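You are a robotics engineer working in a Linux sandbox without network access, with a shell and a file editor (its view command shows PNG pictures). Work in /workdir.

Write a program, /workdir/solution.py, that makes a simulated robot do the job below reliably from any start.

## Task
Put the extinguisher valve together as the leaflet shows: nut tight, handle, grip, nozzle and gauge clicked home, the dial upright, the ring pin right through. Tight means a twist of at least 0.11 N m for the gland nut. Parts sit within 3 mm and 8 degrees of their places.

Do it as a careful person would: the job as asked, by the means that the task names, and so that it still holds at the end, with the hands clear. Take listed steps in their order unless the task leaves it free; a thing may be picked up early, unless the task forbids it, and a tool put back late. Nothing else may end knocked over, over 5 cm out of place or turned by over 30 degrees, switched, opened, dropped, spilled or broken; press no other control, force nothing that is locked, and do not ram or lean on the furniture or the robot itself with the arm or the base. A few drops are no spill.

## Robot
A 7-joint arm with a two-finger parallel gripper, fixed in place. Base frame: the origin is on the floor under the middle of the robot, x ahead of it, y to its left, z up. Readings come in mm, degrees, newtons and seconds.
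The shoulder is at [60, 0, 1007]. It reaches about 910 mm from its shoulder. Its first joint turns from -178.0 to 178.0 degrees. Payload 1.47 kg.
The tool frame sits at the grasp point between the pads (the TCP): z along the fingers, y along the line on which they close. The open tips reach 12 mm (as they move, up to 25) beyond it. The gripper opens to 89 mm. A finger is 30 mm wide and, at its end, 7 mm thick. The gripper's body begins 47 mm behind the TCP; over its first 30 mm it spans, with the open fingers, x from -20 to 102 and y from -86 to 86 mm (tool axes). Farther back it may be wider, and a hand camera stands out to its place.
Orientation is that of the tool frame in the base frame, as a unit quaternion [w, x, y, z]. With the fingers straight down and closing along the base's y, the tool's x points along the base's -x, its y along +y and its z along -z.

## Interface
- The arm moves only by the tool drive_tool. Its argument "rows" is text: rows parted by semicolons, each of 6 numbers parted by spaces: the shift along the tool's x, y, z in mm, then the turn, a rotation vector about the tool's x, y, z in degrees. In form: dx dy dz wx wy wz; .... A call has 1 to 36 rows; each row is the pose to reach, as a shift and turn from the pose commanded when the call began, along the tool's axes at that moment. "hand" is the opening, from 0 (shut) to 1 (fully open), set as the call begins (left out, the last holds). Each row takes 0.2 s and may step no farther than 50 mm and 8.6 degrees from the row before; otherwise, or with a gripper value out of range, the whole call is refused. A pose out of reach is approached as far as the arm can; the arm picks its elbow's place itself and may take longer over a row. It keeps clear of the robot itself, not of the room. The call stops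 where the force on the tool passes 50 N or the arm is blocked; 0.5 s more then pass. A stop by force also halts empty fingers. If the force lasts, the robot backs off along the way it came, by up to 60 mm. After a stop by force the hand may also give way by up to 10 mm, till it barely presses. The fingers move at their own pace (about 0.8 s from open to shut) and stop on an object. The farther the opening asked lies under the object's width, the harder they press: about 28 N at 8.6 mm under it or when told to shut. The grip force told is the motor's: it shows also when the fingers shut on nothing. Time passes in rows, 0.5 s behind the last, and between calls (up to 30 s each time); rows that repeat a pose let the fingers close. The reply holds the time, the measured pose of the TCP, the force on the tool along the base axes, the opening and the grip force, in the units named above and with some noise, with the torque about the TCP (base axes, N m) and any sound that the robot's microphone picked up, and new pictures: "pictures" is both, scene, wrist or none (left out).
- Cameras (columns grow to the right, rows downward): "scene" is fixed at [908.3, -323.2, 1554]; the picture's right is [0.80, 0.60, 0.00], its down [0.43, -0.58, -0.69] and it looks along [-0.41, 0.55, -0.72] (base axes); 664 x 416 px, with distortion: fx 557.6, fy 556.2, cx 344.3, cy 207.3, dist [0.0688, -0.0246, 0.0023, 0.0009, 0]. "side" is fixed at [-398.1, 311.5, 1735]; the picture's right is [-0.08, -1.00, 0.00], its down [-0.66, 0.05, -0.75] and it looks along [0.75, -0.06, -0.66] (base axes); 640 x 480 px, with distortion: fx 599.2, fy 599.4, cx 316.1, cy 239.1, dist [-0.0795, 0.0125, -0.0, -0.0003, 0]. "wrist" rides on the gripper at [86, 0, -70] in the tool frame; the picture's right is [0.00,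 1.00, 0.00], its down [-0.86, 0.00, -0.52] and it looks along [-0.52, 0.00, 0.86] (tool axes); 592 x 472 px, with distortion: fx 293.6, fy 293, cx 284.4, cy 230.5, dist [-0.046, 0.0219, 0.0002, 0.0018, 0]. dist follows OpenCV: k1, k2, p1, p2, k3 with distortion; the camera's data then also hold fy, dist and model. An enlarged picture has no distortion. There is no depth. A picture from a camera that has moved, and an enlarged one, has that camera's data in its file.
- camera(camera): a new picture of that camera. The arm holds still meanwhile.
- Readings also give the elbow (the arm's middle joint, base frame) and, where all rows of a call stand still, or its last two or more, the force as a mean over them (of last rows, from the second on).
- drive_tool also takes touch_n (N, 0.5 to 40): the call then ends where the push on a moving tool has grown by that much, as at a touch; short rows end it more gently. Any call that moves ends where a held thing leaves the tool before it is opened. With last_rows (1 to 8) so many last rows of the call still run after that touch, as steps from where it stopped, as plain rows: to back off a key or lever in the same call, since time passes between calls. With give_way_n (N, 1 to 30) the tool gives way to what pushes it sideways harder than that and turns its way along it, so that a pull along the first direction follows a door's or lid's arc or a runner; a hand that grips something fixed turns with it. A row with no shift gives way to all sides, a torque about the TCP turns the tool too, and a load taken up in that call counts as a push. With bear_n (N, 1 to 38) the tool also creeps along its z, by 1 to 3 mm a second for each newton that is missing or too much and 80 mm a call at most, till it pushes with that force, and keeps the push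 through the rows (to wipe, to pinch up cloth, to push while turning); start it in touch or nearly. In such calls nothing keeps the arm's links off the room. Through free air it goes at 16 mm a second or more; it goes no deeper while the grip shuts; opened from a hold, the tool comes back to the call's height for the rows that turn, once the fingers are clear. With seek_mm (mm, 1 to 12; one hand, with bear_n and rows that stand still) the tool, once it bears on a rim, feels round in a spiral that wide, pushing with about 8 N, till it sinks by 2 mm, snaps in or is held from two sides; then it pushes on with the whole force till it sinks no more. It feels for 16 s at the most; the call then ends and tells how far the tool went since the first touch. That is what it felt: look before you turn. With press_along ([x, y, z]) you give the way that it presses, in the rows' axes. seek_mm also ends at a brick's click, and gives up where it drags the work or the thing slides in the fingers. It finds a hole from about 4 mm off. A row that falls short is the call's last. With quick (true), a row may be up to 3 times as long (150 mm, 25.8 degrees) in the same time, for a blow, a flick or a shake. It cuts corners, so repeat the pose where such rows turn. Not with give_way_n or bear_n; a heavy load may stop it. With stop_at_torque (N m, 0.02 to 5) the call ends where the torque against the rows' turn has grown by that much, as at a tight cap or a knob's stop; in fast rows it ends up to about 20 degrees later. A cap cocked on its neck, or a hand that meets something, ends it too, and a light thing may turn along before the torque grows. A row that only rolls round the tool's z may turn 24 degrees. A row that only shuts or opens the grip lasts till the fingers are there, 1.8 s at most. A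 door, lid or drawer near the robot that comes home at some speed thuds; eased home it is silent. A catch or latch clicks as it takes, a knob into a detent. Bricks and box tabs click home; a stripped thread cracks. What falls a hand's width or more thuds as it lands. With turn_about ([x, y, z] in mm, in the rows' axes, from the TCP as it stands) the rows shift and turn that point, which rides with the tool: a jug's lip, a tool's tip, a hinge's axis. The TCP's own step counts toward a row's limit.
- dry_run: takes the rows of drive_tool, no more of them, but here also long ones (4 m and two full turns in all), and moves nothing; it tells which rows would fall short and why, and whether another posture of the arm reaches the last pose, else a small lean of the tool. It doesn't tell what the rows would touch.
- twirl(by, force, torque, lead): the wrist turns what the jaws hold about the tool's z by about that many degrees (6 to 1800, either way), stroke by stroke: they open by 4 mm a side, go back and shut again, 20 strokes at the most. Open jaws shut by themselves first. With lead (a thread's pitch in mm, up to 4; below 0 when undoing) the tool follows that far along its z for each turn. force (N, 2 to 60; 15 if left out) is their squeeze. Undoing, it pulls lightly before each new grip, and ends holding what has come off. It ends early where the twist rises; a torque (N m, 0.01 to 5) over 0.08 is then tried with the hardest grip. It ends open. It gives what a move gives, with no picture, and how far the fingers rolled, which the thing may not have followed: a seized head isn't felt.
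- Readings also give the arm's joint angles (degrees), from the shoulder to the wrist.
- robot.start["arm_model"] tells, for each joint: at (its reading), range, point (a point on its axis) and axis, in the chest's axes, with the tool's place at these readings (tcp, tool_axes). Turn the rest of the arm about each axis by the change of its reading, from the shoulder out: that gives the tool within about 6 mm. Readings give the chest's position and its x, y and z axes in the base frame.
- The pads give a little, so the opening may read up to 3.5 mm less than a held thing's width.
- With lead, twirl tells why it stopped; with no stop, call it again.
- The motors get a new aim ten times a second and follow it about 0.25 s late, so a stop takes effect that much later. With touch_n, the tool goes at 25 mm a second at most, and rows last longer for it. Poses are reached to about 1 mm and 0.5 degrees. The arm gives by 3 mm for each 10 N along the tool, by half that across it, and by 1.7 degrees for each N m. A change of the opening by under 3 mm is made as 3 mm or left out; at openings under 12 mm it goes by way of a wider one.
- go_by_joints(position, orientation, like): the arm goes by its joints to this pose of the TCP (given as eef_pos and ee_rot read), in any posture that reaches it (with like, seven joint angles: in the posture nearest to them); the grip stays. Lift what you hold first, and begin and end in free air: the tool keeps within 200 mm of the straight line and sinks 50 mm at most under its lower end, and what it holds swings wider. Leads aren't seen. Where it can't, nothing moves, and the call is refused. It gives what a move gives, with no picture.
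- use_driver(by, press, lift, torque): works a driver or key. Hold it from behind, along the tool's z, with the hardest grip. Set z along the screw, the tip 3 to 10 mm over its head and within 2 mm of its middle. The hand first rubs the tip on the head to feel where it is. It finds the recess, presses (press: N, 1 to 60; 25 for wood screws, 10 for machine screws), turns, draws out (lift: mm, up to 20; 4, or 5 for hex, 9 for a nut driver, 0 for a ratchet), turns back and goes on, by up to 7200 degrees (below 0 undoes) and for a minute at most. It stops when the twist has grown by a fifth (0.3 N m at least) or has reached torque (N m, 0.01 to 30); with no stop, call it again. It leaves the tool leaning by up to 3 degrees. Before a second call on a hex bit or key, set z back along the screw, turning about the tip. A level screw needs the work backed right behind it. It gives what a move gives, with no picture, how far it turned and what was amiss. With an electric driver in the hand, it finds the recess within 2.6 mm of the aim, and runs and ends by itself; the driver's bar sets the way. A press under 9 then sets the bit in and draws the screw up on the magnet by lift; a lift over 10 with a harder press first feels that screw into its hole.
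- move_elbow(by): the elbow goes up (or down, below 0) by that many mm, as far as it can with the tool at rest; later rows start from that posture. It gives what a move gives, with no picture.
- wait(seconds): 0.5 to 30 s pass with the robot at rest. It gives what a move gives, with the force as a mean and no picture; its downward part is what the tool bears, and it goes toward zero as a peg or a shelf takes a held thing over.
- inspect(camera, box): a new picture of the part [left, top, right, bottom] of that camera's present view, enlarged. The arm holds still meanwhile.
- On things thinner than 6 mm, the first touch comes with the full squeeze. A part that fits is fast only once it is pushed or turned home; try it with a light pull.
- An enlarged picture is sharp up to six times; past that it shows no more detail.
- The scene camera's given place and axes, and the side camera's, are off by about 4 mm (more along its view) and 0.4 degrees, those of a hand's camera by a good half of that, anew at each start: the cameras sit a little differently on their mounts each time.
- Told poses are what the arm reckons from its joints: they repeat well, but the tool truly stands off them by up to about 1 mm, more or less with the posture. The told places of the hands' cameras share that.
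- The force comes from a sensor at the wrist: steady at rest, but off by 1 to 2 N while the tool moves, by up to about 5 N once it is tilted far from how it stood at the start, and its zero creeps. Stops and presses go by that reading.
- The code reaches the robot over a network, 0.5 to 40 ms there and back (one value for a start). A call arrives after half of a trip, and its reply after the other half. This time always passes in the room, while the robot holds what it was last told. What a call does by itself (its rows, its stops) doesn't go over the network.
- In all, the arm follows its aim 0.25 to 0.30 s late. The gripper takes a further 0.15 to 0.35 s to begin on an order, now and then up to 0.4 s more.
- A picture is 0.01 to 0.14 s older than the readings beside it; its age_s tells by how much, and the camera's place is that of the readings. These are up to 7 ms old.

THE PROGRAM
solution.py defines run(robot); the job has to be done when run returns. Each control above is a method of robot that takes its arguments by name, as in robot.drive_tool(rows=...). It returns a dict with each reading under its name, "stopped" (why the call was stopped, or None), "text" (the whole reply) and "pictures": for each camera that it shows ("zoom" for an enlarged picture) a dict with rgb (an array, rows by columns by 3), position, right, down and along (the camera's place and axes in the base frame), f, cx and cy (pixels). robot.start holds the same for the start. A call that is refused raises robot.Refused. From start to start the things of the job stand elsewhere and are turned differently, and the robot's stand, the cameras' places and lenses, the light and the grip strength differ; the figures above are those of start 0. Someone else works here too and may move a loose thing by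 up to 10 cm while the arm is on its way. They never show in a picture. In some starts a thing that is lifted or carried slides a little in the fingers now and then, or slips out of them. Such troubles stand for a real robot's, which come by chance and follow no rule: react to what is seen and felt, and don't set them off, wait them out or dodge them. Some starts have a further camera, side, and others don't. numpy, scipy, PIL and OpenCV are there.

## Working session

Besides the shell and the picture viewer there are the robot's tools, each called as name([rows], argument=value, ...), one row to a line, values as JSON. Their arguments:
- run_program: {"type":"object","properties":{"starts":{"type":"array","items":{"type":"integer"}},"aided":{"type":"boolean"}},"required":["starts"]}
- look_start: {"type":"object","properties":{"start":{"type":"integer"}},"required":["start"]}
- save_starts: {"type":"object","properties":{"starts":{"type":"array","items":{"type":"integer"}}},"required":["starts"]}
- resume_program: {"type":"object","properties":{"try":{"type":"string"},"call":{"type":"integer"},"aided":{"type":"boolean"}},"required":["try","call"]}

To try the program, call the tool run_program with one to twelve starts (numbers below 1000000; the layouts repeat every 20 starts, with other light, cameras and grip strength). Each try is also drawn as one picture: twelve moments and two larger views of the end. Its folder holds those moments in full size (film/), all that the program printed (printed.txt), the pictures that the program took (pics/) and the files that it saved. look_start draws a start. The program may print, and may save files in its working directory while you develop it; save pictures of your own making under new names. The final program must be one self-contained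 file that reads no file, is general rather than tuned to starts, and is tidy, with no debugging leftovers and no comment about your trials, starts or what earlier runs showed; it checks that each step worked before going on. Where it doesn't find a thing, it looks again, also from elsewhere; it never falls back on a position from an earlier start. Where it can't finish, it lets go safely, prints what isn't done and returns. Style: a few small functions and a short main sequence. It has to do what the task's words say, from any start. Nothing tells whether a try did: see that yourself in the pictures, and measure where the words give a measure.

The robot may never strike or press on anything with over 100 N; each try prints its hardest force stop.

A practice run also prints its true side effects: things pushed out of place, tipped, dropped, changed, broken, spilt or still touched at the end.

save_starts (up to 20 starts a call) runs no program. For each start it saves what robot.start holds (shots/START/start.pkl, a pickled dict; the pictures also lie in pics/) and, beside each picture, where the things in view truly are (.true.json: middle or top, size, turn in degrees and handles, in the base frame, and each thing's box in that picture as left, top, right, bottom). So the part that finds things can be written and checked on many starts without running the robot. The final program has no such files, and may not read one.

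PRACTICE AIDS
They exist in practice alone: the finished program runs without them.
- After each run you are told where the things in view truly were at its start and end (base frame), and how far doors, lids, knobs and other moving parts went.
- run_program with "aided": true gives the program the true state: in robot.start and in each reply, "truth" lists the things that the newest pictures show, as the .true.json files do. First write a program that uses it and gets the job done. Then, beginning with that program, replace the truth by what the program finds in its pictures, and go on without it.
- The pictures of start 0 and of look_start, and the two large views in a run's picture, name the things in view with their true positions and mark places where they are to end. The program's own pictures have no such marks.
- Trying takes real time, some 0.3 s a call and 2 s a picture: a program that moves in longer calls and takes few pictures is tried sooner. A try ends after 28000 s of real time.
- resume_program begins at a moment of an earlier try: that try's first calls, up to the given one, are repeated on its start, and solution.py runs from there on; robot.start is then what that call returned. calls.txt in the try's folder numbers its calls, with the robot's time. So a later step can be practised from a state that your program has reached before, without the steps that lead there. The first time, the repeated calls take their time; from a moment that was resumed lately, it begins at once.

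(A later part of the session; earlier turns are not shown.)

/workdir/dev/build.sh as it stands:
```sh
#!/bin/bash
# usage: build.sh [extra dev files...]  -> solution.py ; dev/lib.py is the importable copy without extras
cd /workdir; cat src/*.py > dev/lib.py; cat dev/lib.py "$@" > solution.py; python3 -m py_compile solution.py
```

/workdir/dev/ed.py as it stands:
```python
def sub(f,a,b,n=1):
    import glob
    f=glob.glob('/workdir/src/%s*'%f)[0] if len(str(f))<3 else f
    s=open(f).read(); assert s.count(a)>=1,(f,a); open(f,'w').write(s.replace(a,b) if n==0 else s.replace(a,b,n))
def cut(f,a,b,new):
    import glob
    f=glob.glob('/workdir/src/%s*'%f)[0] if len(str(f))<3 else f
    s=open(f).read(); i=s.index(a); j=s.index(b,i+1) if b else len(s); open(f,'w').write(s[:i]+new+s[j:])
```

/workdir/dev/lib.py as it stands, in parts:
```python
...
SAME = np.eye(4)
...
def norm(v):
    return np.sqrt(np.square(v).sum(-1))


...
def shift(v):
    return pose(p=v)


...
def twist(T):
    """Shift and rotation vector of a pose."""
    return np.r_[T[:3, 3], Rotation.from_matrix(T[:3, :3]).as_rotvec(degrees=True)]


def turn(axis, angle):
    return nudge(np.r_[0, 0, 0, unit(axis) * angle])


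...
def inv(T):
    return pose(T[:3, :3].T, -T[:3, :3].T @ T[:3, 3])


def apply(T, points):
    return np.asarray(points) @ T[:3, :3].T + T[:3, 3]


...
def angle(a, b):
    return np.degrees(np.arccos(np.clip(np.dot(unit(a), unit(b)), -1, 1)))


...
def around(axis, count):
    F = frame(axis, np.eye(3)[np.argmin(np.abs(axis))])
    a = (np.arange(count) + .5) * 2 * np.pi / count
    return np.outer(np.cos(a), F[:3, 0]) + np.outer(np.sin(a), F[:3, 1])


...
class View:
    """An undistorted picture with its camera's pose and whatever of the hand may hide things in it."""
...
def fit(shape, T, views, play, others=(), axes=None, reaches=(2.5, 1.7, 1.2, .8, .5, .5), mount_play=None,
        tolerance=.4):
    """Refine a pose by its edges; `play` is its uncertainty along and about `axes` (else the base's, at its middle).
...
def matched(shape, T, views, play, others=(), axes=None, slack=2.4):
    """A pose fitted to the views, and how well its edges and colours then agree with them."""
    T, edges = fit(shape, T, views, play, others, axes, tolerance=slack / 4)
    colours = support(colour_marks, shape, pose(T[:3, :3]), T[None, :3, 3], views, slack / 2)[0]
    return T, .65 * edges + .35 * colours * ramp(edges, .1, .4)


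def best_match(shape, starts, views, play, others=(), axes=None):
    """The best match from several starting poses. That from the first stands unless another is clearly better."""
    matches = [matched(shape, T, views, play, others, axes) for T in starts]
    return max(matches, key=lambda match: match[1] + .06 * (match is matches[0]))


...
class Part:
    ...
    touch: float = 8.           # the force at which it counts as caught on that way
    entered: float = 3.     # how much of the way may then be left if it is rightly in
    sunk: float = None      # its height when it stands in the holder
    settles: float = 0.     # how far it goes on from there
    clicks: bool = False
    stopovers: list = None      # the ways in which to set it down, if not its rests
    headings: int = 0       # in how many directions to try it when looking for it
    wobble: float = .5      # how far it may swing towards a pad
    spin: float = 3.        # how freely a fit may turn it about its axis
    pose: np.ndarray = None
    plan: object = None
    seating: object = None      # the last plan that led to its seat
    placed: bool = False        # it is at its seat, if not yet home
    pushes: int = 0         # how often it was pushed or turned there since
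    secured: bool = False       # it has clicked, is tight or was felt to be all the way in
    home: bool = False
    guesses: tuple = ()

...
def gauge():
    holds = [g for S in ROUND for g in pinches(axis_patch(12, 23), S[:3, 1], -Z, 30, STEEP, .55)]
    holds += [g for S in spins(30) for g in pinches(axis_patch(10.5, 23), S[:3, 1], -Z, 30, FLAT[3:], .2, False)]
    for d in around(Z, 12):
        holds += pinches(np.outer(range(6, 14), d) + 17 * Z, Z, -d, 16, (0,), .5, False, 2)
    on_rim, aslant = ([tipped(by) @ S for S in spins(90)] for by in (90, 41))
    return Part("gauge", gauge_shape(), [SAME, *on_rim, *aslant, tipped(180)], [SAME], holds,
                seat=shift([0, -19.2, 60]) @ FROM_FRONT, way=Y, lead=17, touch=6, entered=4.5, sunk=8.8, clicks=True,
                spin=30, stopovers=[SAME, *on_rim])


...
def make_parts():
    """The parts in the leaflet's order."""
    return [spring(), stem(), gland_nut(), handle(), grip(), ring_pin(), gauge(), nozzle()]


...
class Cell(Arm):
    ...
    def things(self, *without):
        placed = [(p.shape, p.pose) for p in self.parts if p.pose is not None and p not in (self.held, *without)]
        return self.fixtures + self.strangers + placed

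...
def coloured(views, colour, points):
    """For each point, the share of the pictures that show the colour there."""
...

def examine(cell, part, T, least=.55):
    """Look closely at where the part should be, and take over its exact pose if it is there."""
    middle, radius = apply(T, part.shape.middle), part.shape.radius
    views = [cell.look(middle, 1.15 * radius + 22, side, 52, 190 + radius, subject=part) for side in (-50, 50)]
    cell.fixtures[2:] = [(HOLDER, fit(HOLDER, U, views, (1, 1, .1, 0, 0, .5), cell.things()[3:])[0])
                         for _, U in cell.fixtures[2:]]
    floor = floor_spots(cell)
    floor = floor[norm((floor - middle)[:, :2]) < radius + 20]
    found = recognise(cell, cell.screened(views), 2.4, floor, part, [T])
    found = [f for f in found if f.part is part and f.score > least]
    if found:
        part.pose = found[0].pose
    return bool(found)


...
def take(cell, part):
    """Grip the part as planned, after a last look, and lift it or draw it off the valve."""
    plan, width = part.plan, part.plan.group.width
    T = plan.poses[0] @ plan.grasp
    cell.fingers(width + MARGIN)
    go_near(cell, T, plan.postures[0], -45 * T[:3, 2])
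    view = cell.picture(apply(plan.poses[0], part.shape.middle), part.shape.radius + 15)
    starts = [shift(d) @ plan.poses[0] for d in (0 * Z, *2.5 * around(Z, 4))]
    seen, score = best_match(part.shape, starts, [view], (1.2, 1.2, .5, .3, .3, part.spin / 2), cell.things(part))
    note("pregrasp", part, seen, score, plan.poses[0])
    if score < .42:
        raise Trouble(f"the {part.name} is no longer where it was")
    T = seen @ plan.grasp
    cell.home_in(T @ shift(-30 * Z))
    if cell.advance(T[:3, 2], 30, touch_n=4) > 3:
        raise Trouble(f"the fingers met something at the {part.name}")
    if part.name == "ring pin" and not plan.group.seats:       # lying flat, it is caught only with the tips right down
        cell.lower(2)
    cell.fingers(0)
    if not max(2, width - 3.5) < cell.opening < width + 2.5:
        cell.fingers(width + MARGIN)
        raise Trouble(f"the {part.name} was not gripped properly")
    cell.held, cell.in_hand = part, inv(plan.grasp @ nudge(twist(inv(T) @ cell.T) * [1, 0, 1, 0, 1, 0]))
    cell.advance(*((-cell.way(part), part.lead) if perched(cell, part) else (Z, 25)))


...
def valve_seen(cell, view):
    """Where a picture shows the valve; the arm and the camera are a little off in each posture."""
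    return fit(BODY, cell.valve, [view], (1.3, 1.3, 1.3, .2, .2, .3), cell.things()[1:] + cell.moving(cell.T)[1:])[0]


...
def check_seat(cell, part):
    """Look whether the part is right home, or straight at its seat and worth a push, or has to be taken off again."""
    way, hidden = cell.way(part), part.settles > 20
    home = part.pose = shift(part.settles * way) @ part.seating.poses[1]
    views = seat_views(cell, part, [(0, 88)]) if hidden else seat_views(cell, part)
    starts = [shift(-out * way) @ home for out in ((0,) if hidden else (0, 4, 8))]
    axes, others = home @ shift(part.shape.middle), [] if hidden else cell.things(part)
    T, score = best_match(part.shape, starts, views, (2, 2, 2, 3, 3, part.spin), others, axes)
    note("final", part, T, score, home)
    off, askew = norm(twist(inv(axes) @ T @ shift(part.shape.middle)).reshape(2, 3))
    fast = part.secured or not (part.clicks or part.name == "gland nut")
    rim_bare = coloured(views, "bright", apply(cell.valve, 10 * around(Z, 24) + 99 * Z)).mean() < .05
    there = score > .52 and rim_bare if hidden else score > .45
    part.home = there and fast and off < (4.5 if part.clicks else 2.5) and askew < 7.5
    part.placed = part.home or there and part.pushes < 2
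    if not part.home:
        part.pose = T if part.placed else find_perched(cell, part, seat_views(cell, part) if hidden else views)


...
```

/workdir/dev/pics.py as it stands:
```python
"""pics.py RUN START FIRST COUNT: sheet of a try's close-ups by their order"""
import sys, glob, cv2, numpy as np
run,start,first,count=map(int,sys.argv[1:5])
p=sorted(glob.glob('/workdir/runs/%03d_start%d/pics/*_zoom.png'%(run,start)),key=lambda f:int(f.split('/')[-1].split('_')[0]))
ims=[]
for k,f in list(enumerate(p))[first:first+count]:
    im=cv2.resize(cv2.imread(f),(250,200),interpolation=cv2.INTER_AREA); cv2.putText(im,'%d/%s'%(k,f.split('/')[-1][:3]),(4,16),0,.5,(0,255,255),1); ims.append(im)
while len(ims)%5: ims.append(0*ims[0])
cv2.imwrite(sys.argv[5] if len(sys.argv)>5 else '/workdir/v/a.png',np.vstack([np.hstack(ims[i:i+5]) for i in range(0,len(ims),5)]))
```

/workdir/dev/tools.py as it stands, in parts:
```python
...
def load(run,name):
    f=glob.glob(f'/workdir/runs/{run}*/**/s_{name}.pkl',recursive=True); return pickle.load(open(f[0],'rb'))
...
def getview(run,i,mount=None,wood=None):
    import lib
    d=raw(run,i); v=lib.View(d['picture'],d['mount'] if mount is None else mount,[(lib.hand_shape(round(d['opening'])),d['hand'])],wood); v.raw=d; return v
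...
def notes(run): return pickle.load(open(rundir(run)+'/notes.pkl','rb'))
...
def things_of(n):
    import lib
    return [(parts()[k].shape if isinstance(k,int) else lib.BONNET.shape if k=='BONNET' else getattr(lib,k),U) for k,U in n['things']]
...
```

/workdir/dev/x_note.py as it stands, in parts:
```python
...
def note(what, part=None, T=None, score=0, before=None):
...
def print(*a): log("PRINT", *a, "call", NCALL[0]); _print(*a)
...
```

View /workdir/v/ends.png

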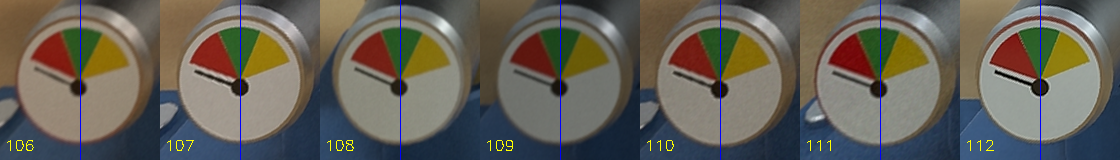

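run_program(starts=[113,114,115,116,117,118,119])

```text
start 113: the program ran to its end; ended at 1043 s after 535 calls; force stops 0; side effects: none; picture: runs/042_start113/film.png
truly, at the start (base frame, mm): valve spring middle [581.0, 83.0, 762.0], turned 171.0 degrees; valve stem middle [607.0, 130.0, 772.0], turned -45.0 degrees; ring pin middle [737.0, 158.0, 791.0], turned -38.0 degrees; gland nut middle [393.0, 197.0, 758.0], turned -26.0 degrees; carrying handle middle [485.0, 372.0, 769.0], turned -43.0 degrees; squeeze grip middle [353.0, 327.0, 758.0], turned -147.0 degrees; pressure gauge middle [812.0, 74.0, 765.0], turned 60.0 degrees; nozzle middle [782.0, 42.0, 759.0], turned 99.0 degrees
truly, at the end (base frame, mm): valve spring middle [582.0, 249.0, 826.0], turned -175.0 degrees; valve stem middle [581.0, 249.0, 851.0], turned -29.0 degrees; ring pin middle [565.0, 250.0, 870.0], turned 134.0 degrees; gland nut middle [581.0, 249.0, 848.0], turned -42.0 degrees; carrying handle middle [558.0, 272.0, 855.0], turned -45.0 degrees; squeeze grip middle [560.0, 270.0, 882.0], turned -45.0 degrees; pressure gauge middle [559.0, 226.0, 811.0], turned -45.0 degrees; nozzle middle [616.0, 215.0, 811.0], turned -126.0 degrees

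start 114: the program ran to its end; ended at 1243 s after 668 calls; force stops 0; side effects: none; picture: runs/042_start114/film.png
truly, at the start (base frame, mm): valve spring middle [496.0, 23.0, 762.0], turned -156.0 degrees; valve stem middle [537.0, 350.0, 772.0], turned -60.0 degrees; ring pin middle [577.0, 245.0, 791.0], turned -30.0 degrees; gland nut middle [389.0, 350.0, 758.0], turned 155.0 degrees; carrying handle middle [434.0, 451.0, 769.0], turned 114.0 degrees; squeeze grip middle [275.0, 321.0, 758.0], turned 29.0 degrees; pressure gauge middle [629.0, 212.0, 772.0], turned -30.0 degrees; nozzle middle [601.0, 27.0, 759.0], turned -49.0 degrees
truly, at the end (base frame, mm): valve spring middle [476.0, 284.0, 826.0], turned 20.0 degrees; valve stem middle [475.0, 284.0, 851.0], turned -11.0 degrees; ring pin middle [459.0, 285.0, 870.0], turned -45.0 degrees; gland nut middle [475.0, 284.0, 848.0], turned 156.0 degrees; carrying handle middle [452.0, 307.0, 855.0], turned -45.0 degrees; squeeze grip middle [454.0, 306.0, 882.0], turned -45.0 degrees; pressure gauge middle [453.0, 262.0, 811.0], turned -45.0 degrees; nozzle middle [509.0, 249.0, 811.0], turned 45.0 degrees
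the stem slipped out of the fingers; trying again
the stem slipped out of the fingers; trying again
the handle slipped out of the fingers; trying again
the nozzle has slid too far in the fingers; trying again

start 115: the program ran to its end; ended at 851 s after 432 calls; force stops 0; side effects: none; picture: runs/042_start115/film.png
truly, at the start (base frame, mm): valve spring middle [332.0, 270.0, 762.0], turned 122.0 degrees; valve stem middle [725.0, 163.0, 772.0], turned -20.0 degrees; ring pin middle [624.0, 120.0, 791.0], turned -26.0 degrees; gland nut middle [490.0, 146.0, 758.0], turned -161.0 degrees; carrying handle middle [455.0, 379.0, 769.0], turned 127.0 degrees; squeeze grip middle [356.0, 325.0, 758.0], turned 135.0 degrees; pressure gauge middle [650.0, 253.0, 762.0], turned -7.0 degrees; nozzle middle [685.0, 21.0, 759.0], turned -53.0 degrees; valve parts holder middle [625.0, 50.0, 762.0], turned -26.0 degrees
truly, at the end (base frame, mm): valve spring middle [511.0, 249.0, 826.0], turned 56.0 degrees; valve stem middle [511.0, 249.0, 851.0], turned -5.0 degrees; ring pin middle [494.0, 249.0, 870.0], turned -45.0 degrees; gland nut middle [511.0, 249.0, 848.0], turned -127.0 degrees; carrying handle middle [488.0, 272.0, 855.0], turned -45.0 degrees; squeeze grip middle [489.0, 270.0, 882.0], turned -45.0 degrees; pressure gauge middle [488.0, 226.0, 811.0], turned -45.0 degrees; nozzle middle [545.0, 214.0, 811.0], turned -133.0 degrees; valve parts holder middle [625.0, 50.0, 763.0], turned -26.0 degrees

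start 116: the program ran to its end; ended at 965 s after 519 calls; force stops 0; side effects: none; picture: runs/042_start116/film.png
truly, at the start (base frame, mm): valve spring middle [21.0, 528.0, 762.0], turned -62.0 degrees; valve stem middle [244.0, 433.0, 772.0], turned 6.0 degrees; ring pin middle [288.0, 635.0, 791.0], turned -7.0 degrees; gland nut middle [296.0, 426.0, 758.0], turned -119.0 degrees; carrying handle middle [156.0, 645.0, 769.0], turned -167.0 degrees; squeeze grip middle [167.0, 435.0, 758.0], turned -133.0 degrees; pressure gauge middle [426.0, 669.0, 762.0], turned -132.0 degrees; nozzle middle [415.0, 518.0, 759.0], turned -158.0 degrees; valve parts holder middle [311.0, 570.0, 762.0], turned -7.0 degrees; tap bonnet middle [495.0, 517.0, 759.0], turned 180.0 degrees
truly, at the end (base frame, mm): valve spring middle [135.0, 537.0, 826.0], turned -69.0 degrees; valve stem middle [135.0, 537.0, 851.0], turned 22.0 degrees; ring pin middle [123.0, 526.0, 870.0], turned -180.0 degrees; gland nut middle [135.0, 537.0, 848.0], turned -85.0 degrees; carrying handle middle [103.0, 537.0, 855.0], turned 0.0 degrees; squeeze grip middle [105.0, 537.0, 882.0], turned 0.0 degrees; pressure gauge middle [135.0, 505.0, 811.0], turned 0.0 degrees; nozzle middle [184.0, 536.0, 811.0], turned -86.0 degrees; valve parts holder middle [311.0, 569.0, 763.0], turned -7.0 degrees; tap bonnet middle [495.0, 517.0, 759.0], turned 180.0 degrees
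the handle is no longer where it was; trying again
the gauge has slid too far in the fingers; trying again

start 117: the program ran to its end; ended at 869 s after 446 calls; force stops 0; side effects: none; picture: runs/042_start117/film.png
truly, at the start (base frame, mm): valve spring middle [453.0, 82.0, 762.0], turned 151.0 degrees; valve stem middle [409.0, 130.0, 772.0], turned -122.0 degrees; ring pin middle [665.0, 147.0, 791.0], turned -63.0 degrees; gland nut middle [371.0, 185.0, 758.0], turned -8.0 degrees; carrying handle middle [403.0, 378.0, 769.0], turned 99.0 degrees; squeeze grip middle [293.0, 293.0, 758.0], turned -170.0 degrees; pressure gauge middle [684.0, 20.0, 762.0], turned -137.0 degrees; nozzle middle [627.0, 11.0, 759.0], turned -88.0 degrees
truly, at the end (base frame, mm): valve spring middle [475.0, 214.0, 826.0], turned 161.0 degrees; valve stem middle [476.0, 214.0, 851.0], turned -107.0 degrees; ring pin middle [459.0, 214.0, 870.0], turned -46.0 degrees; gland nut middle [475.0, 214.0, 848.0], turned -5.0 degrees; carrying handle middle [452.0, 237.0, 855.0], turned -45.0 degrees; squeeze grip middle [454.0, 235.0, 882.0], turned -45.0 degrees; pressure gauge middle [453.0, 191.0, 811.0], turned -45.0 degrees; nozzle middle [509.0, 179.0, 811.0], turned -137.0 degrees
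the fingers met something at the nozzle; trying again

start 118: the program ran to its end; ended at 833 s after 453 calls; force stops 0; side effects: none; picture: runs/042_start118/film.png
truly, at the start (base frame, mm): valve spring middle [355.0, -175.0, 762.0], turned -48.0 degrees; valve stem middle [353.0, -266.0, 772.0], turned -156.0 degrees; ring pin middle [446.0, -407.0, 791.0], turned -101.0 degrees; gland nut middle [305.0, -223.0, 758.0], turned 161.0 degrees; carrying handle middle [512.0, -134.0, 769.0], turned 104.0 degrees; squeeze grip middle [372.0, -67.0, 758.0], turned 164.0 degrees; pressure gauge middle [439.0, -539.0, 762.0], turned -86.0 degrees; nozzle middle [373.0, -455.0, 786.0], turned 79.0 degrees; valve parts holder middle [379.0, -426.0, 762.0], turned -101.0 degrees; tap bonnet middle [417.0, -595.0, 759.0], turned 90.0 degrees; tap plunger middle [427.0, -660.0, 773.0], turned 90.0 degrees; tap bonnet middle [487.0, -595.0, 759.0], turned 90.0 degrees; tap plunger middle [487.0, -660.0, 773.0], turned 90.0 degrees
truly, at the end (base frame, mm): valve spring middle [437.0, -235.0, 826.0], turned -38.0 degrees; valve stem middle [437.0, -235.0, 851.0], turned -126.0 degrees; ring pin middle [426.0, -223.0, 870.0], turned -89.0 degrees; gland nut middle [437.0, -235.0, 848.0], turned -148.0 degrees; carrying handle middle [437.0, -202.0, 855.0], turned -90.0 degrees; squeeze grip middle [437.0, -205.0, 882.0], turned -90.0 degrees; pressure gauge middle [405.0, -235.0, 811.0], turned -90.0 degrees; nozzle middle [437.0, -284.0, 811.0], turned -180.0 degrees; valve parts holder middle [379.0, -426.0, 762.0], turned -101.0 degrees; tap bonnet middle [417.0, -595.0, 759.0], turned 90.0 degrees; tap plunger middle [427.0, -660.0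, 773.0], turned 90.0 degrees; tap bonnet middle [487.0, -595.0, 759.0], turned 90.0 degrees; tap plunger middle [487.0, -660.0, 773.0], turned 90.0 degrees
no free way was found; trying again

start 119: the program ran to its end; ended at 1362 s after 728 calls; force stops 0; side effects: none; picture: runs/042_start119/film.png
truly, at the start (base frame, mm): valve spring middle [725.0, 82.0, 762.0], turned -20.0 degrees; valve stem middle [489.0, 191.0, 772.0], turned 157.0 degrees; ring pin middle [649.0, 209.0, 791.0], turned -56.0 degrees; gland nut middle [411.0, 230.0, 758.0], turned -20.0 degrees; carrying handle middle [467.0, 460.0, 769.0], turned 70.0 degrees; squeeze grip middle [347.0, 324.0, 758.0], turned 149.0 degrees; pressure gauge middle [753.0, 249.0, 762.0], turned 170.0 degrees; nozzle middle [632.0, 123.0, 786.0], turned 124.0 degrees; valve parts holder middle [615.0, 148.0, 762.0], turned -56.0 degrees
truly, at the end (base frame, mm): valve spring middle [546.0, 285.0, 826.0], turned 13.0 degrees; valve stem middle [546.0, 284.0, 851.0], turned 157.0 degrees; ring pin middle [530.0, 285.0, 870.0], turned -45.0 degrees; gland nut middle [546.0, 284.0, 848.0], turned 131.0 degrees; carrying handle middle [523.0, 307.0, 855.0], turned -45.0 degrees; squeeze grip middle [524.0, 305.0, 882.0], turned -44.0 degrees; pressure gauge middle [523.0, 262.0, 811.0], turned -45.0 degrees; nozzle middle [580.0, 250.0, 811.0], turned 56.0 degrees; valve parts holder middle [615.0, 148.0, 763.0], turned -56.0 degrees
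the handle met something as it was set down; trying again
the grip slipped out of the fingers; trying again
the gauge has slid too far in the fingers; trying again
```

```bash
cd /workdir; dev/py dev/ends.py 40 >/dev/null; cp v/ends.png /tmp/e40.png; dev/py dev/ends.py 42; ls runs/040_start103/pics/*.png | wc -l; python3 dev/pics.py 40 103 78 20 v/a.png; python3 -c "
import cv2,numpy as np
a,b,c=cv2.imread('/tmp/e40.png'),cv2.imread('v/ends.png'),cv2.imread('v/a.png')
pad=lambda m:np.pad(m,((0,0),(0,1250-m.shape[1]),(0,0)))
cv2.imwrite('v/a.png',np.vstack([pad(a),pad(b),c]))"
```

```text
113 view 46 roll 2.3 (0.86); 114 view 52 roll 0.3 (0.94); 115 view 48 roll -0.2 (0.87); 116 view 49 roll -1.3 (0.94); 117 view 47 roll 0.1 (0.93); 118 view 40 roll 0.8 (0.84); 119 view 50 roll 2.8 (0.88); 110
```

View /workdir/v/a.png

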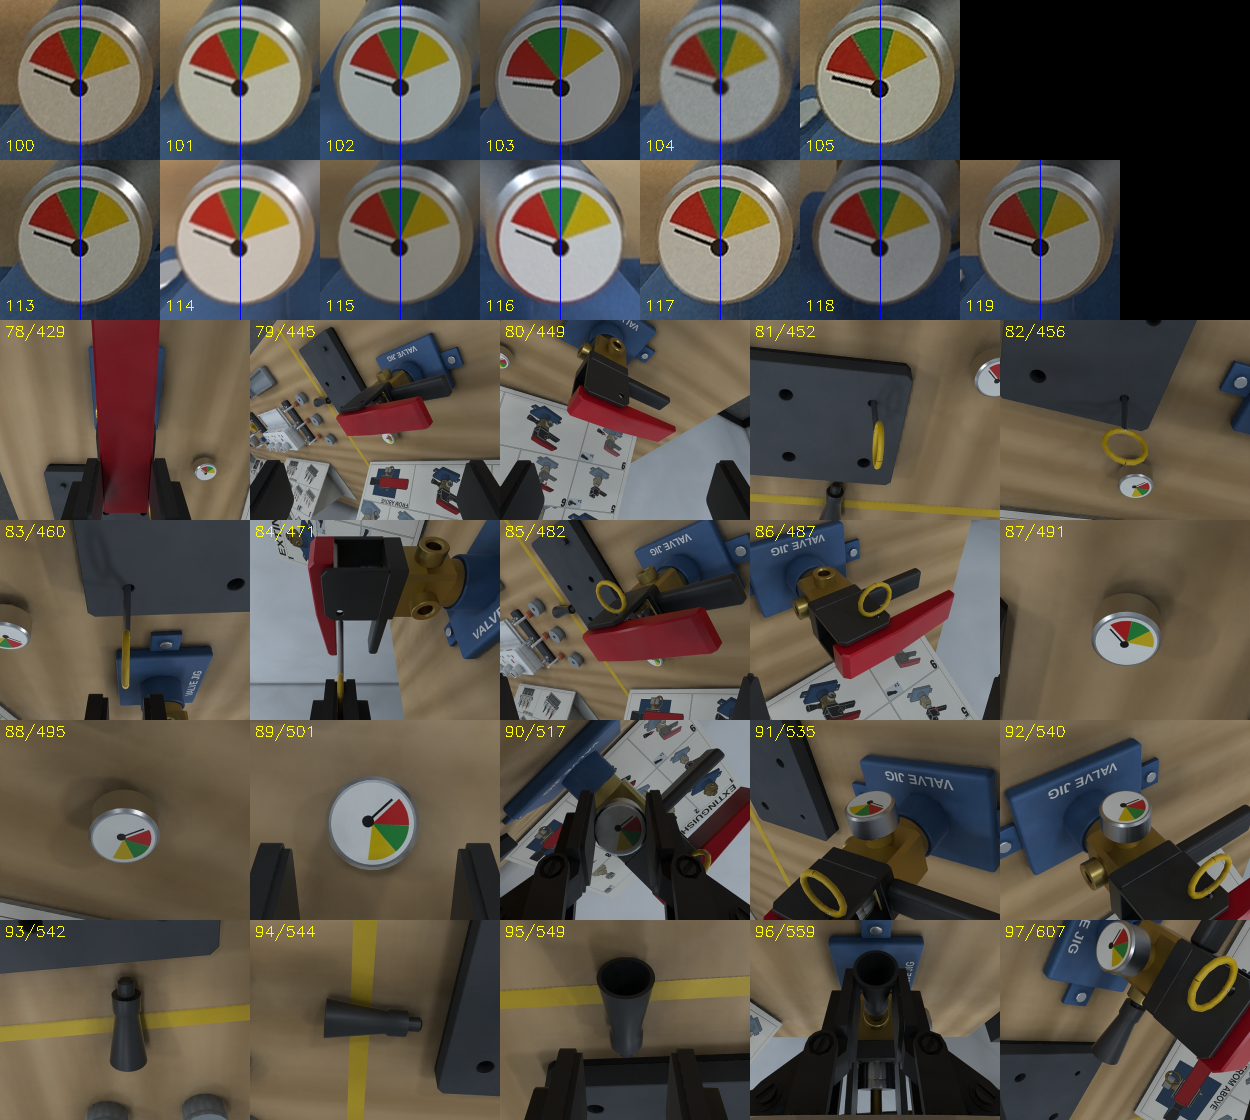

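```bash
cd /workdir && cat > dev/t37.py <<'EOF'
"""t37.py: basin of the dial fit before the grip, and at the seat"""
from tools import *
import lib, re, types
from lib import *
G=make_parts()[6]
def hd(T): return np.degrees(np.arctan2(T[1,0],T[0,0]))
def w(a): return (a+180)%360-180
E=(-30,-24,-18,-12,12,18,24,30)
for d in sorted(glob.glob('/workdir/runs/03[168]_start*')):
    run=tuple(map(int,re.findall(r'(\d+)_start(\d+)',d)[0]))
    n=[n for n in notes(run) if n['what']=='pregrasp' and n['part']==6][-1]; th=things_of(n); y=n['truth']['yaw']
    v=getview(run,n['pic'],None,n['wood']); T0=n['before']@turn(Z,-w(hd(n['before'])-y)); out=[]
    for e in E:
        starts=[shift(d)@T0@turn(Z,e) for d in (0*Z,*2.5*around(Z,4))]
        T,s=best_match(G.shape,starts,[v],(1.2,1.2,.5,.3,.3,15),th); out.append('%5.1f/%.2f'%(w(hd(T)-y),s))
    print(run[1],' '.join(out))
EOF
dev/py dev/t37.py
cat > dev/t38.py <<'EOF'
"""t38.py: start 103's dial in its pictures"""
from tools import *
from lib import *
import json
G=make_parts()[6]
def hd(T): return np.degrees(np.arctan2(T[1,0],T[0,0]))
def view(k):
    f='/workdir/runs/040_start103/pics/%d_zoom.png'%k; j=json.load(open(f[:-3]+'json')); j['rgb']=cv2.imread(f)[...,::-1].copy(); j.pop('dist',None); v=View(j)
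    px=v.rgb.reshape(-1,3); v.wood=np.median(px[px[:,0]>1.2*px[:,2]],0); return v
for k in (491,495,501):
    v=view(k); T=fit(G.shape,shift((545,-241,750))@turn(Z,-21),[v],(4,4,.1,0,0,.1),reaches=(6,4,3,2,1,.5))[0]
    print(k,[(e,round(hd(U),1),round(s,2)) for e in (-19,-15,0,15,19) for U,s in [matched(G.shape,T@turn(Z,e),[v],(1.2,1.2,.5,.3,.3,15))]])
    print('  play 8',[(e,round(hd(U),1),round(s,2)) for e in (-19,-15,0,15,19) for U,s in [matched(G.shape,T@turn(Z,e),[v],(3,3,.6,0,0,8))]])
EOF
dev/py dev/t38.py | sed 's/np.float64//g'
```

```text
10 -30.3/0.78 -24.3/0.78 -17.1/0.90  -0.4/0.97   1.7/0.96  15.0/0.90  24.0/0.82  35.2/0.75
11 -31.7/0.79 -25.0/0.83 -18.7/0.86 -11.3/0.91   8.8/0.90  16.0/0.91  22.9/0.88  29.3/0.82
4 -30.1/0.91 -23.6/0.93 -15.9/0.96  -8.7/0.97  10.6/0.96  18.3/0.93  25.3/0.90  32.6/0.87
6 -30.7/0.84 -24.3/0.83 -17.1/0.86  -9.2/0.87  10.1/0.86  17.4/0.83  24.8/0.83  31.7/0.85
8 -31.3/0.80 -23.2/0.80 -15.4/0.92  -0.7/0.98   1.7/0.98  14.1/0.91  25.5/0.83  42.5/0.78
9 -31.9/0.79 -23.0/0.79 -16.1/0.90  -0.8/0.96   1.4/0.96  14.9/0.90  25.9/0.82  31.4/0.83
41 -30.1/0.76 -23.9/0.76 -10.4/0.89  -1.1/0.95   0.9/0.95  15.4/0.87  23.9/0.80  44.4/0.78
47 -30.3/0.82 -24.0/0.83 -16.9/0.91  -9.0/0.94   9.7/0.92  17.5/0.93  24.4/0.89  31.2/0.83
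52 -29.5/0.77 -22.6/0.76 -16.0/0.83  -6.9/0.85   9.4/0.82  18.6/0.78  25.4/0.76  32.2/0.77
53 -30.5/0.80 -23.8/0.81 -15.4/0.93  -3.6/0.98   6.7/0.95  16.4/0.93  25.6/0.81  32.9/0.80
54 -32.0/0.78 -23.6/0.79 -14.8/0.90  -2.2/0.96   1.4/0.96  14.5/0.90  25.7/0.82  33.8/0.82
58 -31.8/0.79 -23.5/0.79 -14.7/0.90  -2.4/0.96   3.2/0.96  17.8/0.90  25.1/0.81  33.4/0.81
64 -31.5/0.87 -24.8/0.88 -17.9/0.94 -10.1/0.95  10.4/0.93  16.9/0.92  23.7/0.90  30.1/0.89
491 [(-19, (-37.8), (0.91)), (-15, (-32.3), (0.93)), (0, (-22.4), (0.96)), (15, (-8.5), (0.9)), (19, (-3.9), (0.91))]
  play 8 [(-19, (-39.9), (0.89)), (-15, (-36.0), (0.91)), (0, (-22.0), (0.96)), (15, (-6.0), (0.9)), (19, (-1.8), (0.87))]
495 [(-19, (-39.0), (0.89)), (-15, (-33.8), (0.9)), (0, (-21.6), (0.93)), (15, (-8.2), (0.87)), (19, (-3.3), (0.8))]
  play 8 [(-19, (-40.3), (0.83)), (-15, (-36.2), (0.89)), (0, (-21.3), (0.92)), (15, (-6.0), (0.88)), (19, (-2.3), (0.82))]
501 [(-19, (-39.5), (0.91)), (-15, (-25.3), (0.96)), (0, (-21.6), (0.97)), (15, (-19.1), (0.97)), (19, (-2.0), (0.87))]
  play 8 [(-19, (-39.9), (0.9)), (-15, (-35.9), (0.91)), (0, (-21.5), (0.97)), (15, (-5.9), (0.91)), (19, (-1.9), (0.87))]
```

```bash
cd /workdir && dev/py - <<'EOF'
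from ed import *
sub(5,"""    spin: float = 3.        # how freely a fit may turn it about its axis
""","")
sub(5,"""                spin=30, stopovers=[SAME, *on_rim])""","""                stopovers=[SAME, *on_rim])""")
sub(9,"(1.2, 1.2, .5, .3, .3, part.spin / 2), cell.things(part))","(1.2, 1.2, .5, .3, .3, 1.5), cell.things(part))")
sub(9,"""    axes, others = home @ shift(part.shape.middle), [] if hidden else cell.things(part)
    T, score = best_match(part.shape, starts, views, (2, 2, 2, 3, 3, part.spin), others, axes)
    note("final", part, T, score, home)
    off, askew = norm(twist(inv(axes) @ T @ shift(part.shape.middle)).reshape(2, 3))
""","""    T, score = best_match(part.shape, starts, views, (2, 2, 2, 3, 3, 3), [] if hidden else cell.things(part))
    if part.name == "gauge":
        T = read_dial(part, T, views)
    note("final", part, T, score, home)
    off, askew = norm(apply(T, part.shape.middle) - apply(home, part.shape.middle)), norm(twist(inv(home) @ T)[3:])
""")
sub(7,"""def examine(cell, part, T, least=.55):""",'''def read_dial(part, T, views):
    """The gauge's pose, turned about its axis as the dial shows: roughly by the green field, then by the lines."""
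    facing, ring = [min(views, key=lambda v: angle(v.eye - T[:3, 3], T[:3, 2]))], around(Z, 180)
    seen = fit(part.shape, T, facing, (1, 1, .1, .1, .1, 0), axes=T)[0]
    x, y, _ = coloured(facing, "green", apply(seen, 25 * Z + 8 * ring)) @ ring
    rough = seen @ turn(Z, np.degrees(np.arctan2(-x, y + 1e-3)))
    return T @ inv(seen) @ fit(part.shape, rough, facing, (.3, .3, .1, .1, .1, 30), axes=seen)[0]


def examine(cell, part, T, least=.55):''')
sub(7,"""        part.pose = found[0].pose
""","""        part.pose = read_dial(part, found[0].pose, views) if part.name == "gauge" else found[0].pose
""")
EOF
bash dev/build.sh dev/x_log.py dev/x_note.py; cat > dev/t39.py <<'EOF'
"""t39.py: read_dial on the logged pictures, from wrong turns"""
from tools import *
import lib, re, types
from lib import *
G=make_parts()[6]
def hd(T): return np.degrees(np.arctan2(T[1,0],T[0,0]))
def w(a): return (a+180)%360-180
E=(-150,-30,-15,0,15,30,90)
for d in sorted(glob.glob('/workdir/runs/03[1568]_start*')):
    run=tuple(map(int,re.findall(r'(\d+)_start(\d+)',d)[0]))
    ns=[n for n in notes(run) if n['what']=='pregrasp' and n['part']==6 and n['T'][2,2]>.9]
    if not ns: continue
    n=ns[-1]; y=n['truth']['yaw']
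    views=[getview(run,k,None,n['wood']) for k in (n['pic']-2,n['pic']-1)]
    R=[read_dial(G,n['before']@turn(Z,e),views) for e in E]
    out=[w(hd(T)-y) for T in R]; moved=max(norm(T[:3,3]-n['before'][:3,3]) for T in R)
    fs=[m for m in notes(run) if m['what']=='final' and m['part']==6 and m['score']>.6]; seat=[]
    for m in fs:
        V=m['valve']; th=things_of(m); cell=types.SimpleNamespace(valve=V,things=lambda *p:th,moving=lambda T:[0],T=SAME)
        views=[getview(run,k,None,m['wood']) for k in (m['pic']-1,m['pic'])]
        for v in views: v.T=V@inv(valve_seen(cell,v))@v.T
        r=[twist(inv(m['before'])@read_dial(G,m['T']@turn(Z,e),views))[5] for e in E]; seat.append('%.1f..%.1f'%(min(r),max(r)))
    print(run,'bench %.1f..%.1f moved %.2f'%(min(out),max(out),moved),'seat',seat)
EOF
dev/py dev/t39.py
```

```text
(31, 10) bench 0.1..0.3 moved 0.02 seat ['0.9..1.0', '3.3..3.5', '1.0..1.2']
(31, 11) bench 1.4..1.6 moved 0.04 seat ['-2.1..-1.8', '-1.7..-1.5']
(31, 4) bench -0.6..-0.4 moved 0.04 seat ['2.0..2.2', '2.1..2.2']
(31, 6) bench -0.6..-0.5 moved 0.02 seat ['-1.7..-1.5', '-0.9..-0.8', '-2.3..-2.1']
(31, 8) bench 0.8..0.9 moved 0.05 seat ['-0.7..-0.5', '-0.2..-0.0']
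(31, 9) bench 0.1..0.2 moved 0.03 seat ['-0.2..-0.1', '-0.9..-0.6']
(35, 16) bench -0.1..0.0 moved 0.01 seat ['8.4..8.6', '8.8..9.0', '8.5..8.8']
(35, 2) bench -0.1..0.1 moved 0.02 seat ['-0.6..-0.5', '-0.6..-0.4', '-1.0..-0.8']
(35, 3) bench -0.2..-0.1 moved 0.02 seat ['16.0..16.2', '15.7..16.0']
(35, 5) bench -0.1..0.2 moved 0.02 seat ['-4.7..-4.5', '-2.7..-2.5', '-3.3..-3.1']
(36, 41) bench 0.7..1.1 moved 0.07 seat ['-1.2..-0.9', '-1.0..-0.7']
(36, 47) bench 0.6..0.7 moved 0.02 seat ['-0.1..0.1', '-0.4..-0.2', '-0.4..-0.2']
(36, 52) bench 0.3..0.4 moved 0.02 seat ['4.9..5.3', '4.1..4.3']
(36, 53) bench -0.4..-0.1 moved 0.04 seat ['1.2..1.3', '0.5..0.7']
(36, 54) bench -0.4..-0.2 moved 0.02 seat ['2.5..2.7', '2.3..2.6']
(36, 58) bench -0.5..-0.3 moved 0.01 seat ['-1.3..-1.0', '-1.6..-1.4']
(38, 64) bench -0.1..0.1 moved 0.02 seat ['3.5..3.8', '3.6..3.9']
```

```bash
cd /workdir && cat > dev/t40.py <<'EOF'
"""t40.py: old dial estimates of run 35; roll of the seated pin measured from several starts"""
from tools import *
import lib, re, types
from lib import *
P=make_parts()
def hd(T): return np.degrees(np.arctan2(T[1,0],T[0,0]))
def w(a): return (a+180)%360-180
for s in (16,2,3,5):
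    n=[n for n in notes((35,s)) if n['what']=='pregrasp' and n['part']==6][-1]; print(s,'old estimate off by %.1f'%w(hd(n['T'])-n['truth']['yaw']),end='; ')
print(); ims=[]
for d in sorted(glob.glob('/workdir/runs/03[1568]_start*')):
    run=tuple(map(int,re.findall(r'(\d+)_start(\d+)',d)[0]))
    fs=[m for m in notes(run) if m['what']=='final' and m['part']==5 and m['score']>.6]
    if not fs: continue
    m=fs[-1]; V=m['valve']; th=things_of(m); cell=types.SimpleNamespace(valve=V,things=lambda *p:th,moving=lambda T:[0],T=SAME)
    views=[getview(run,k,None,m['wood']) for k in (m['pic']-1,m['pic'])]
    for v in views: v.T=V@inv(valve_seen(cell,v))@v.T
    r=[matched(P[5].shape,m['before']@turn(Z,e),views,(1,1,2,2,2,30),th,m['before']) for e in (-30,-20,-10,0,10,20,30)]
    T,s=max(r,key=lambda f:f[1]); print(run,'was %.2f'%m['score'],'now %.2f'%s,twist(inv(m['before'])@T).round(1))
EOF
dev/py dev/t40.py
```

```text
16 old estimate off by -3.6; 2 old estimate off by 1.7; 3 old estimate off by -15.5; 5 old estimate off by 1.1; 
(31, 10) was 0.77 now 0.99 [ 0.1  0.1 -0.5 -0.8  0.2 10.3]
(31, 11) was 0.97 now 0.99 [ 0.1  0.1 -0.6 -0.7  0.4 -2.4]
(31, 4) was 0.75 now 0.98 [-0.1 -0.  -0.6  0.7 -0.1 10.1]
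(31, 6) was 0.99 now 0.99 [-0.1  0.1 -0.5 -0.5 -0.5 -2.6]
(31, 8) was 0.94 now 0.95 [ 0.   0.  -0.5 -0.4  0.3 -2.8]
(31, 9) was 0.98 now 0.99 [ 0.   0.  -0.7  0.7  0.1  2.3]
(35, 16) was 0.95 now 0.99 [ 0.  -0.  -0.4  0.7  0.2 -5.2]
(35, 2) was 0.97 now 0.97 [-0.1 -0.  -0.8  0.6 -0.2 -0.3]
(35, 3) was 0.74 now 0.98 [ -0.   -0.1  -0.7   0.7  -0.2 -10.9]
(35, 5) was 0.81 now 0.99 [-0.   0.1 -0.6 -0.7 -0.  10.3]
(36, 41) was 0.83 now 0.98 [ -0.    0.   -0.5   0.9  -0.2 -10.6]
(36, 47) was 0.75 now 0.98 [  0.   -0.2  -0.8   0.7   0.1 -10.6]
(36, 52) was 0.93 now 0.93 [ 0.   0.1 -0.6 -0.5  0.1 -1.9]
(36, 53) was 0.79 now 0.97 [ 0.1  0.  -0.7 -0.6  0.4 10.5]
(36, 54) was 0.76 now 0.97 [  0.    0.1  -0.6  -0.7   0.  -10.9]
(36, 58) was 0.75 now 0.96 [ 0.1  0.1 -0.8 -0.7  0.2 10.6]
(38, 64) was 0.71 now 0.98 [ -0.1  -0.1  -0.7   0.7  -0.3 -10.8]
```

```bash
cd /workdir && for d in runs/031_start{10,11,4,6} runs/036_start{41,47,52} runs/038_start64; do echo "$d $(grep 'PLAN ring' $d/log.txt | tail -1 | cut -c15-70) | $(grep 'inhand pin' $d/log.txt | tail -1 | sed -E 's/ +/ /g' | cut -c12-80)"; done; grep -A42 'PLAN ring' runs/038_start64/log.txt | sed -E 's/r=[0-9]+ //; s/ +/ /g' | cut -c1-150 | grep -v go_by | tail -28
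```

```text
runs/031_start10 rest 0 SEAT 4.2 w 4 tilts [36, 89] at [129.  47.  40.] c |  p63 0.69 moved [-0.1 0. -0.1] turn [ 0. -0. 0.] err [ 1.5 -2.3 0.3] 
runs/031_start11 rest 0 SEAT 4.5 w 4 tilts [43, 89] at [154.  32.  39.] c |  p89 0.92 moved [ 0. 0. -0.3] turn [ 0.1 0. -0. ] err [ 0.4 -2.8 -0.1
runs/031_start4 rest 0 SEAT 2.9 w 4 tilts [13, 90] at [112. -13.  39.] c |  p63 0.83 moved [-0.1 -0. -0.7] turn [-0.4 0.1 0. ] err [ 0.4 -2. 0.2
runs/031_start6 rest 0 SEAT 4.2 w 4 tilts [36, 90] at [151.   8.  40.] c |  p60 0.89 moved [ 0.1 -0. -0.2] turn [ 0.1 0.1 -0. ] err [ 0.9 -0.8 -
runs/036_start41 rest 0 SEAT 2.8 w 4 tilts [17, 90] at [191.  -2.  40.] c |  p60 0.90 moved [ 0.1 -0. -0.6] turn [-0.3 -0.1 -0. ] err [ 0.9 -0.2 
runs/036_start47 rest 0 SEAT 4.2 w 4 tilts [30, 89] at [143.  -1.  40.] c |  p77 0.62 moved [ 0.1 -0. -0.4] turn [-0.2 -0. -0. ] err [-0.4 -0.6 1
runs/036_start52 rest 0 SEAT 3.5 w 4 tilts [13, 89] at [134.  43.  40.] c |  p70 0.97 moved [-0.1 -0. -0.6] turn [ 0.4 -0. -0. ] err [ 1.1 -2.1 0
runs/038_start64 rest 0 SEAT 2.9 w 4 tilts [13, 89] at [113. -11.  40.] c |  p60 0.96 moved [-0.1 -0.1 -0.7] turn [-0.4 0. -0. ] err [-1. -1. 0.3
 266 [drive] t=578.9 [121.8 -8. 114.6] w 12.8 F [-0. -0.4 -0. ] | [112. -12. 41.] 4/-90.0 
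 267 [drive] t=581.6 [115.4 -9.5 85.8] w 12.8 F [ 0.1 -0.2 0. ] | [112. -12. 41.] 4/-90.0 
 268 [drive] t=582.8 [115.4 -9.7 85.8] w 4.0 F [-0. -0.5 0.1] | [112. -12. 41.] 3/-90.0 
 269 [drive] t=584.0 [115.5 -9.4 110.7] w 4.0 F [ 0.2 -0.1 -0.1] | [112. -11. 66.] 3/-90.0 tool [ 6.8 0. 44.4] 
 270 [drive] t=586.1 [115.6 -8.6 282.9] w 4.0 F [-0. -0.3 0.2] | [112. -10. 238.] 3/-91.0 tool [ 6.7 -0.4 44.6] 
 273 [drive] t=596.2 [ -7.6 -107.1 118.5] w 4.0 F [ 1.3 -0.7 -0.3] | [-13. -62. 119.] 90/-89.0 tool [ 6.7 -0.6 44.8] 
 274 [drive] t=597.2 [ -7.6 -107.1 118.5] w 4.0 F [ 1.1 -0.8 -0.3] | [-13. -62. 118.] 90/-89.0 tool [ 6.7 0.4 44.8] 
 275 [picture 60]
 inhand pin p60 0.96 moved [-0.1 -0.1 -0.7] turn [-0.4 0. -0. ] err [-1. -1. 0.3] tilt 90/89
 host p60 0.00 moved [ 0. -0.1 -0.3] turn [-0. -0. 0.]
 276 [drive] t=598.3 [ -7.5 -107.1 118.4] w 4.0 F [ 1.1 -0.7 -0.4] | [-13. -62. 119.] 90/-89.0 tool [ 6.6 -0.3 44.9] 
 277 [drive] t=599.3 [ -7.6 -107.1 119.2] w 4.0 F [ 1.2 -0.8 -0.3] | [-13. -62. 120.] 90/-89.0 tool [ 6.7 -0.5 44.8] 
 278 [drive] t=603.9 [ -8.2 -55.5 119. ] w 4.0 F [ 1.5 -1.7 0.1] | [-13. -11. 120.] 91/-90.0 tool [ 6.6 -0.7 44.2] stopped in row 20: the force on the
 left -1.6 call 278
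 279 [drive] t=605.0 [ -8.2 -55.4 119. ] w 12.8 F [ 1.3 -1. -0.3] | [-12. -11. 120.] 93/-90.0 
 280 [drive] t=606.4 [ 2.3 -94. 118.6] w 12.8 F [ 1. -0.9 -0.3] | [-12. -11. 120.] 93/-90.0 
 281 [drive] t=607.8 [ 1.5 -94. 207.4] w 12.8 F [ 1.2 -1. -0.3] | [-12. -11. 120.] 93/-90.0 
 285 [drive] t=614.7 [-80.4 -37.2 215.7] w 88.8 F [-0.2 -0.2 -0.2] | [-12. -11. 120.] 93/-90.0 
 286 [picture 61]
 288 [picture 62]
 final pin p62 0.70 moved [ 0.1 -0.1 0.3] turn [-0.3 0.1 -1.5] err [-0.2 -0.1 0.7] tilt 93/90
CHECKPOINT gauge 288
 290 [drive] t=626.4 [242.7 123.1 111. ] w 88.8 F [-0.1 -0.3 -0.2] | [284. 154. 12.] 0/-30.0 
 291 [picture 63]
 292 [drive] t=628.2 [242.7 122.4 136.1] w 88.8 F [-0. -0.2 -0.1] | [284. 154. 12.] 0/-30.0 
 294 [drive] t=634.5 [269.5 104.7 111.4] w 88.8 F [-0.2 -0.3 -0.1] | [284. 154. 12.] 0/-30.0 
 295 [picture 64]
PLAN gauge rest 0 SEAT 3.9 w 30 tilts [44, 69] at [284. 154. 12.] call 295
```

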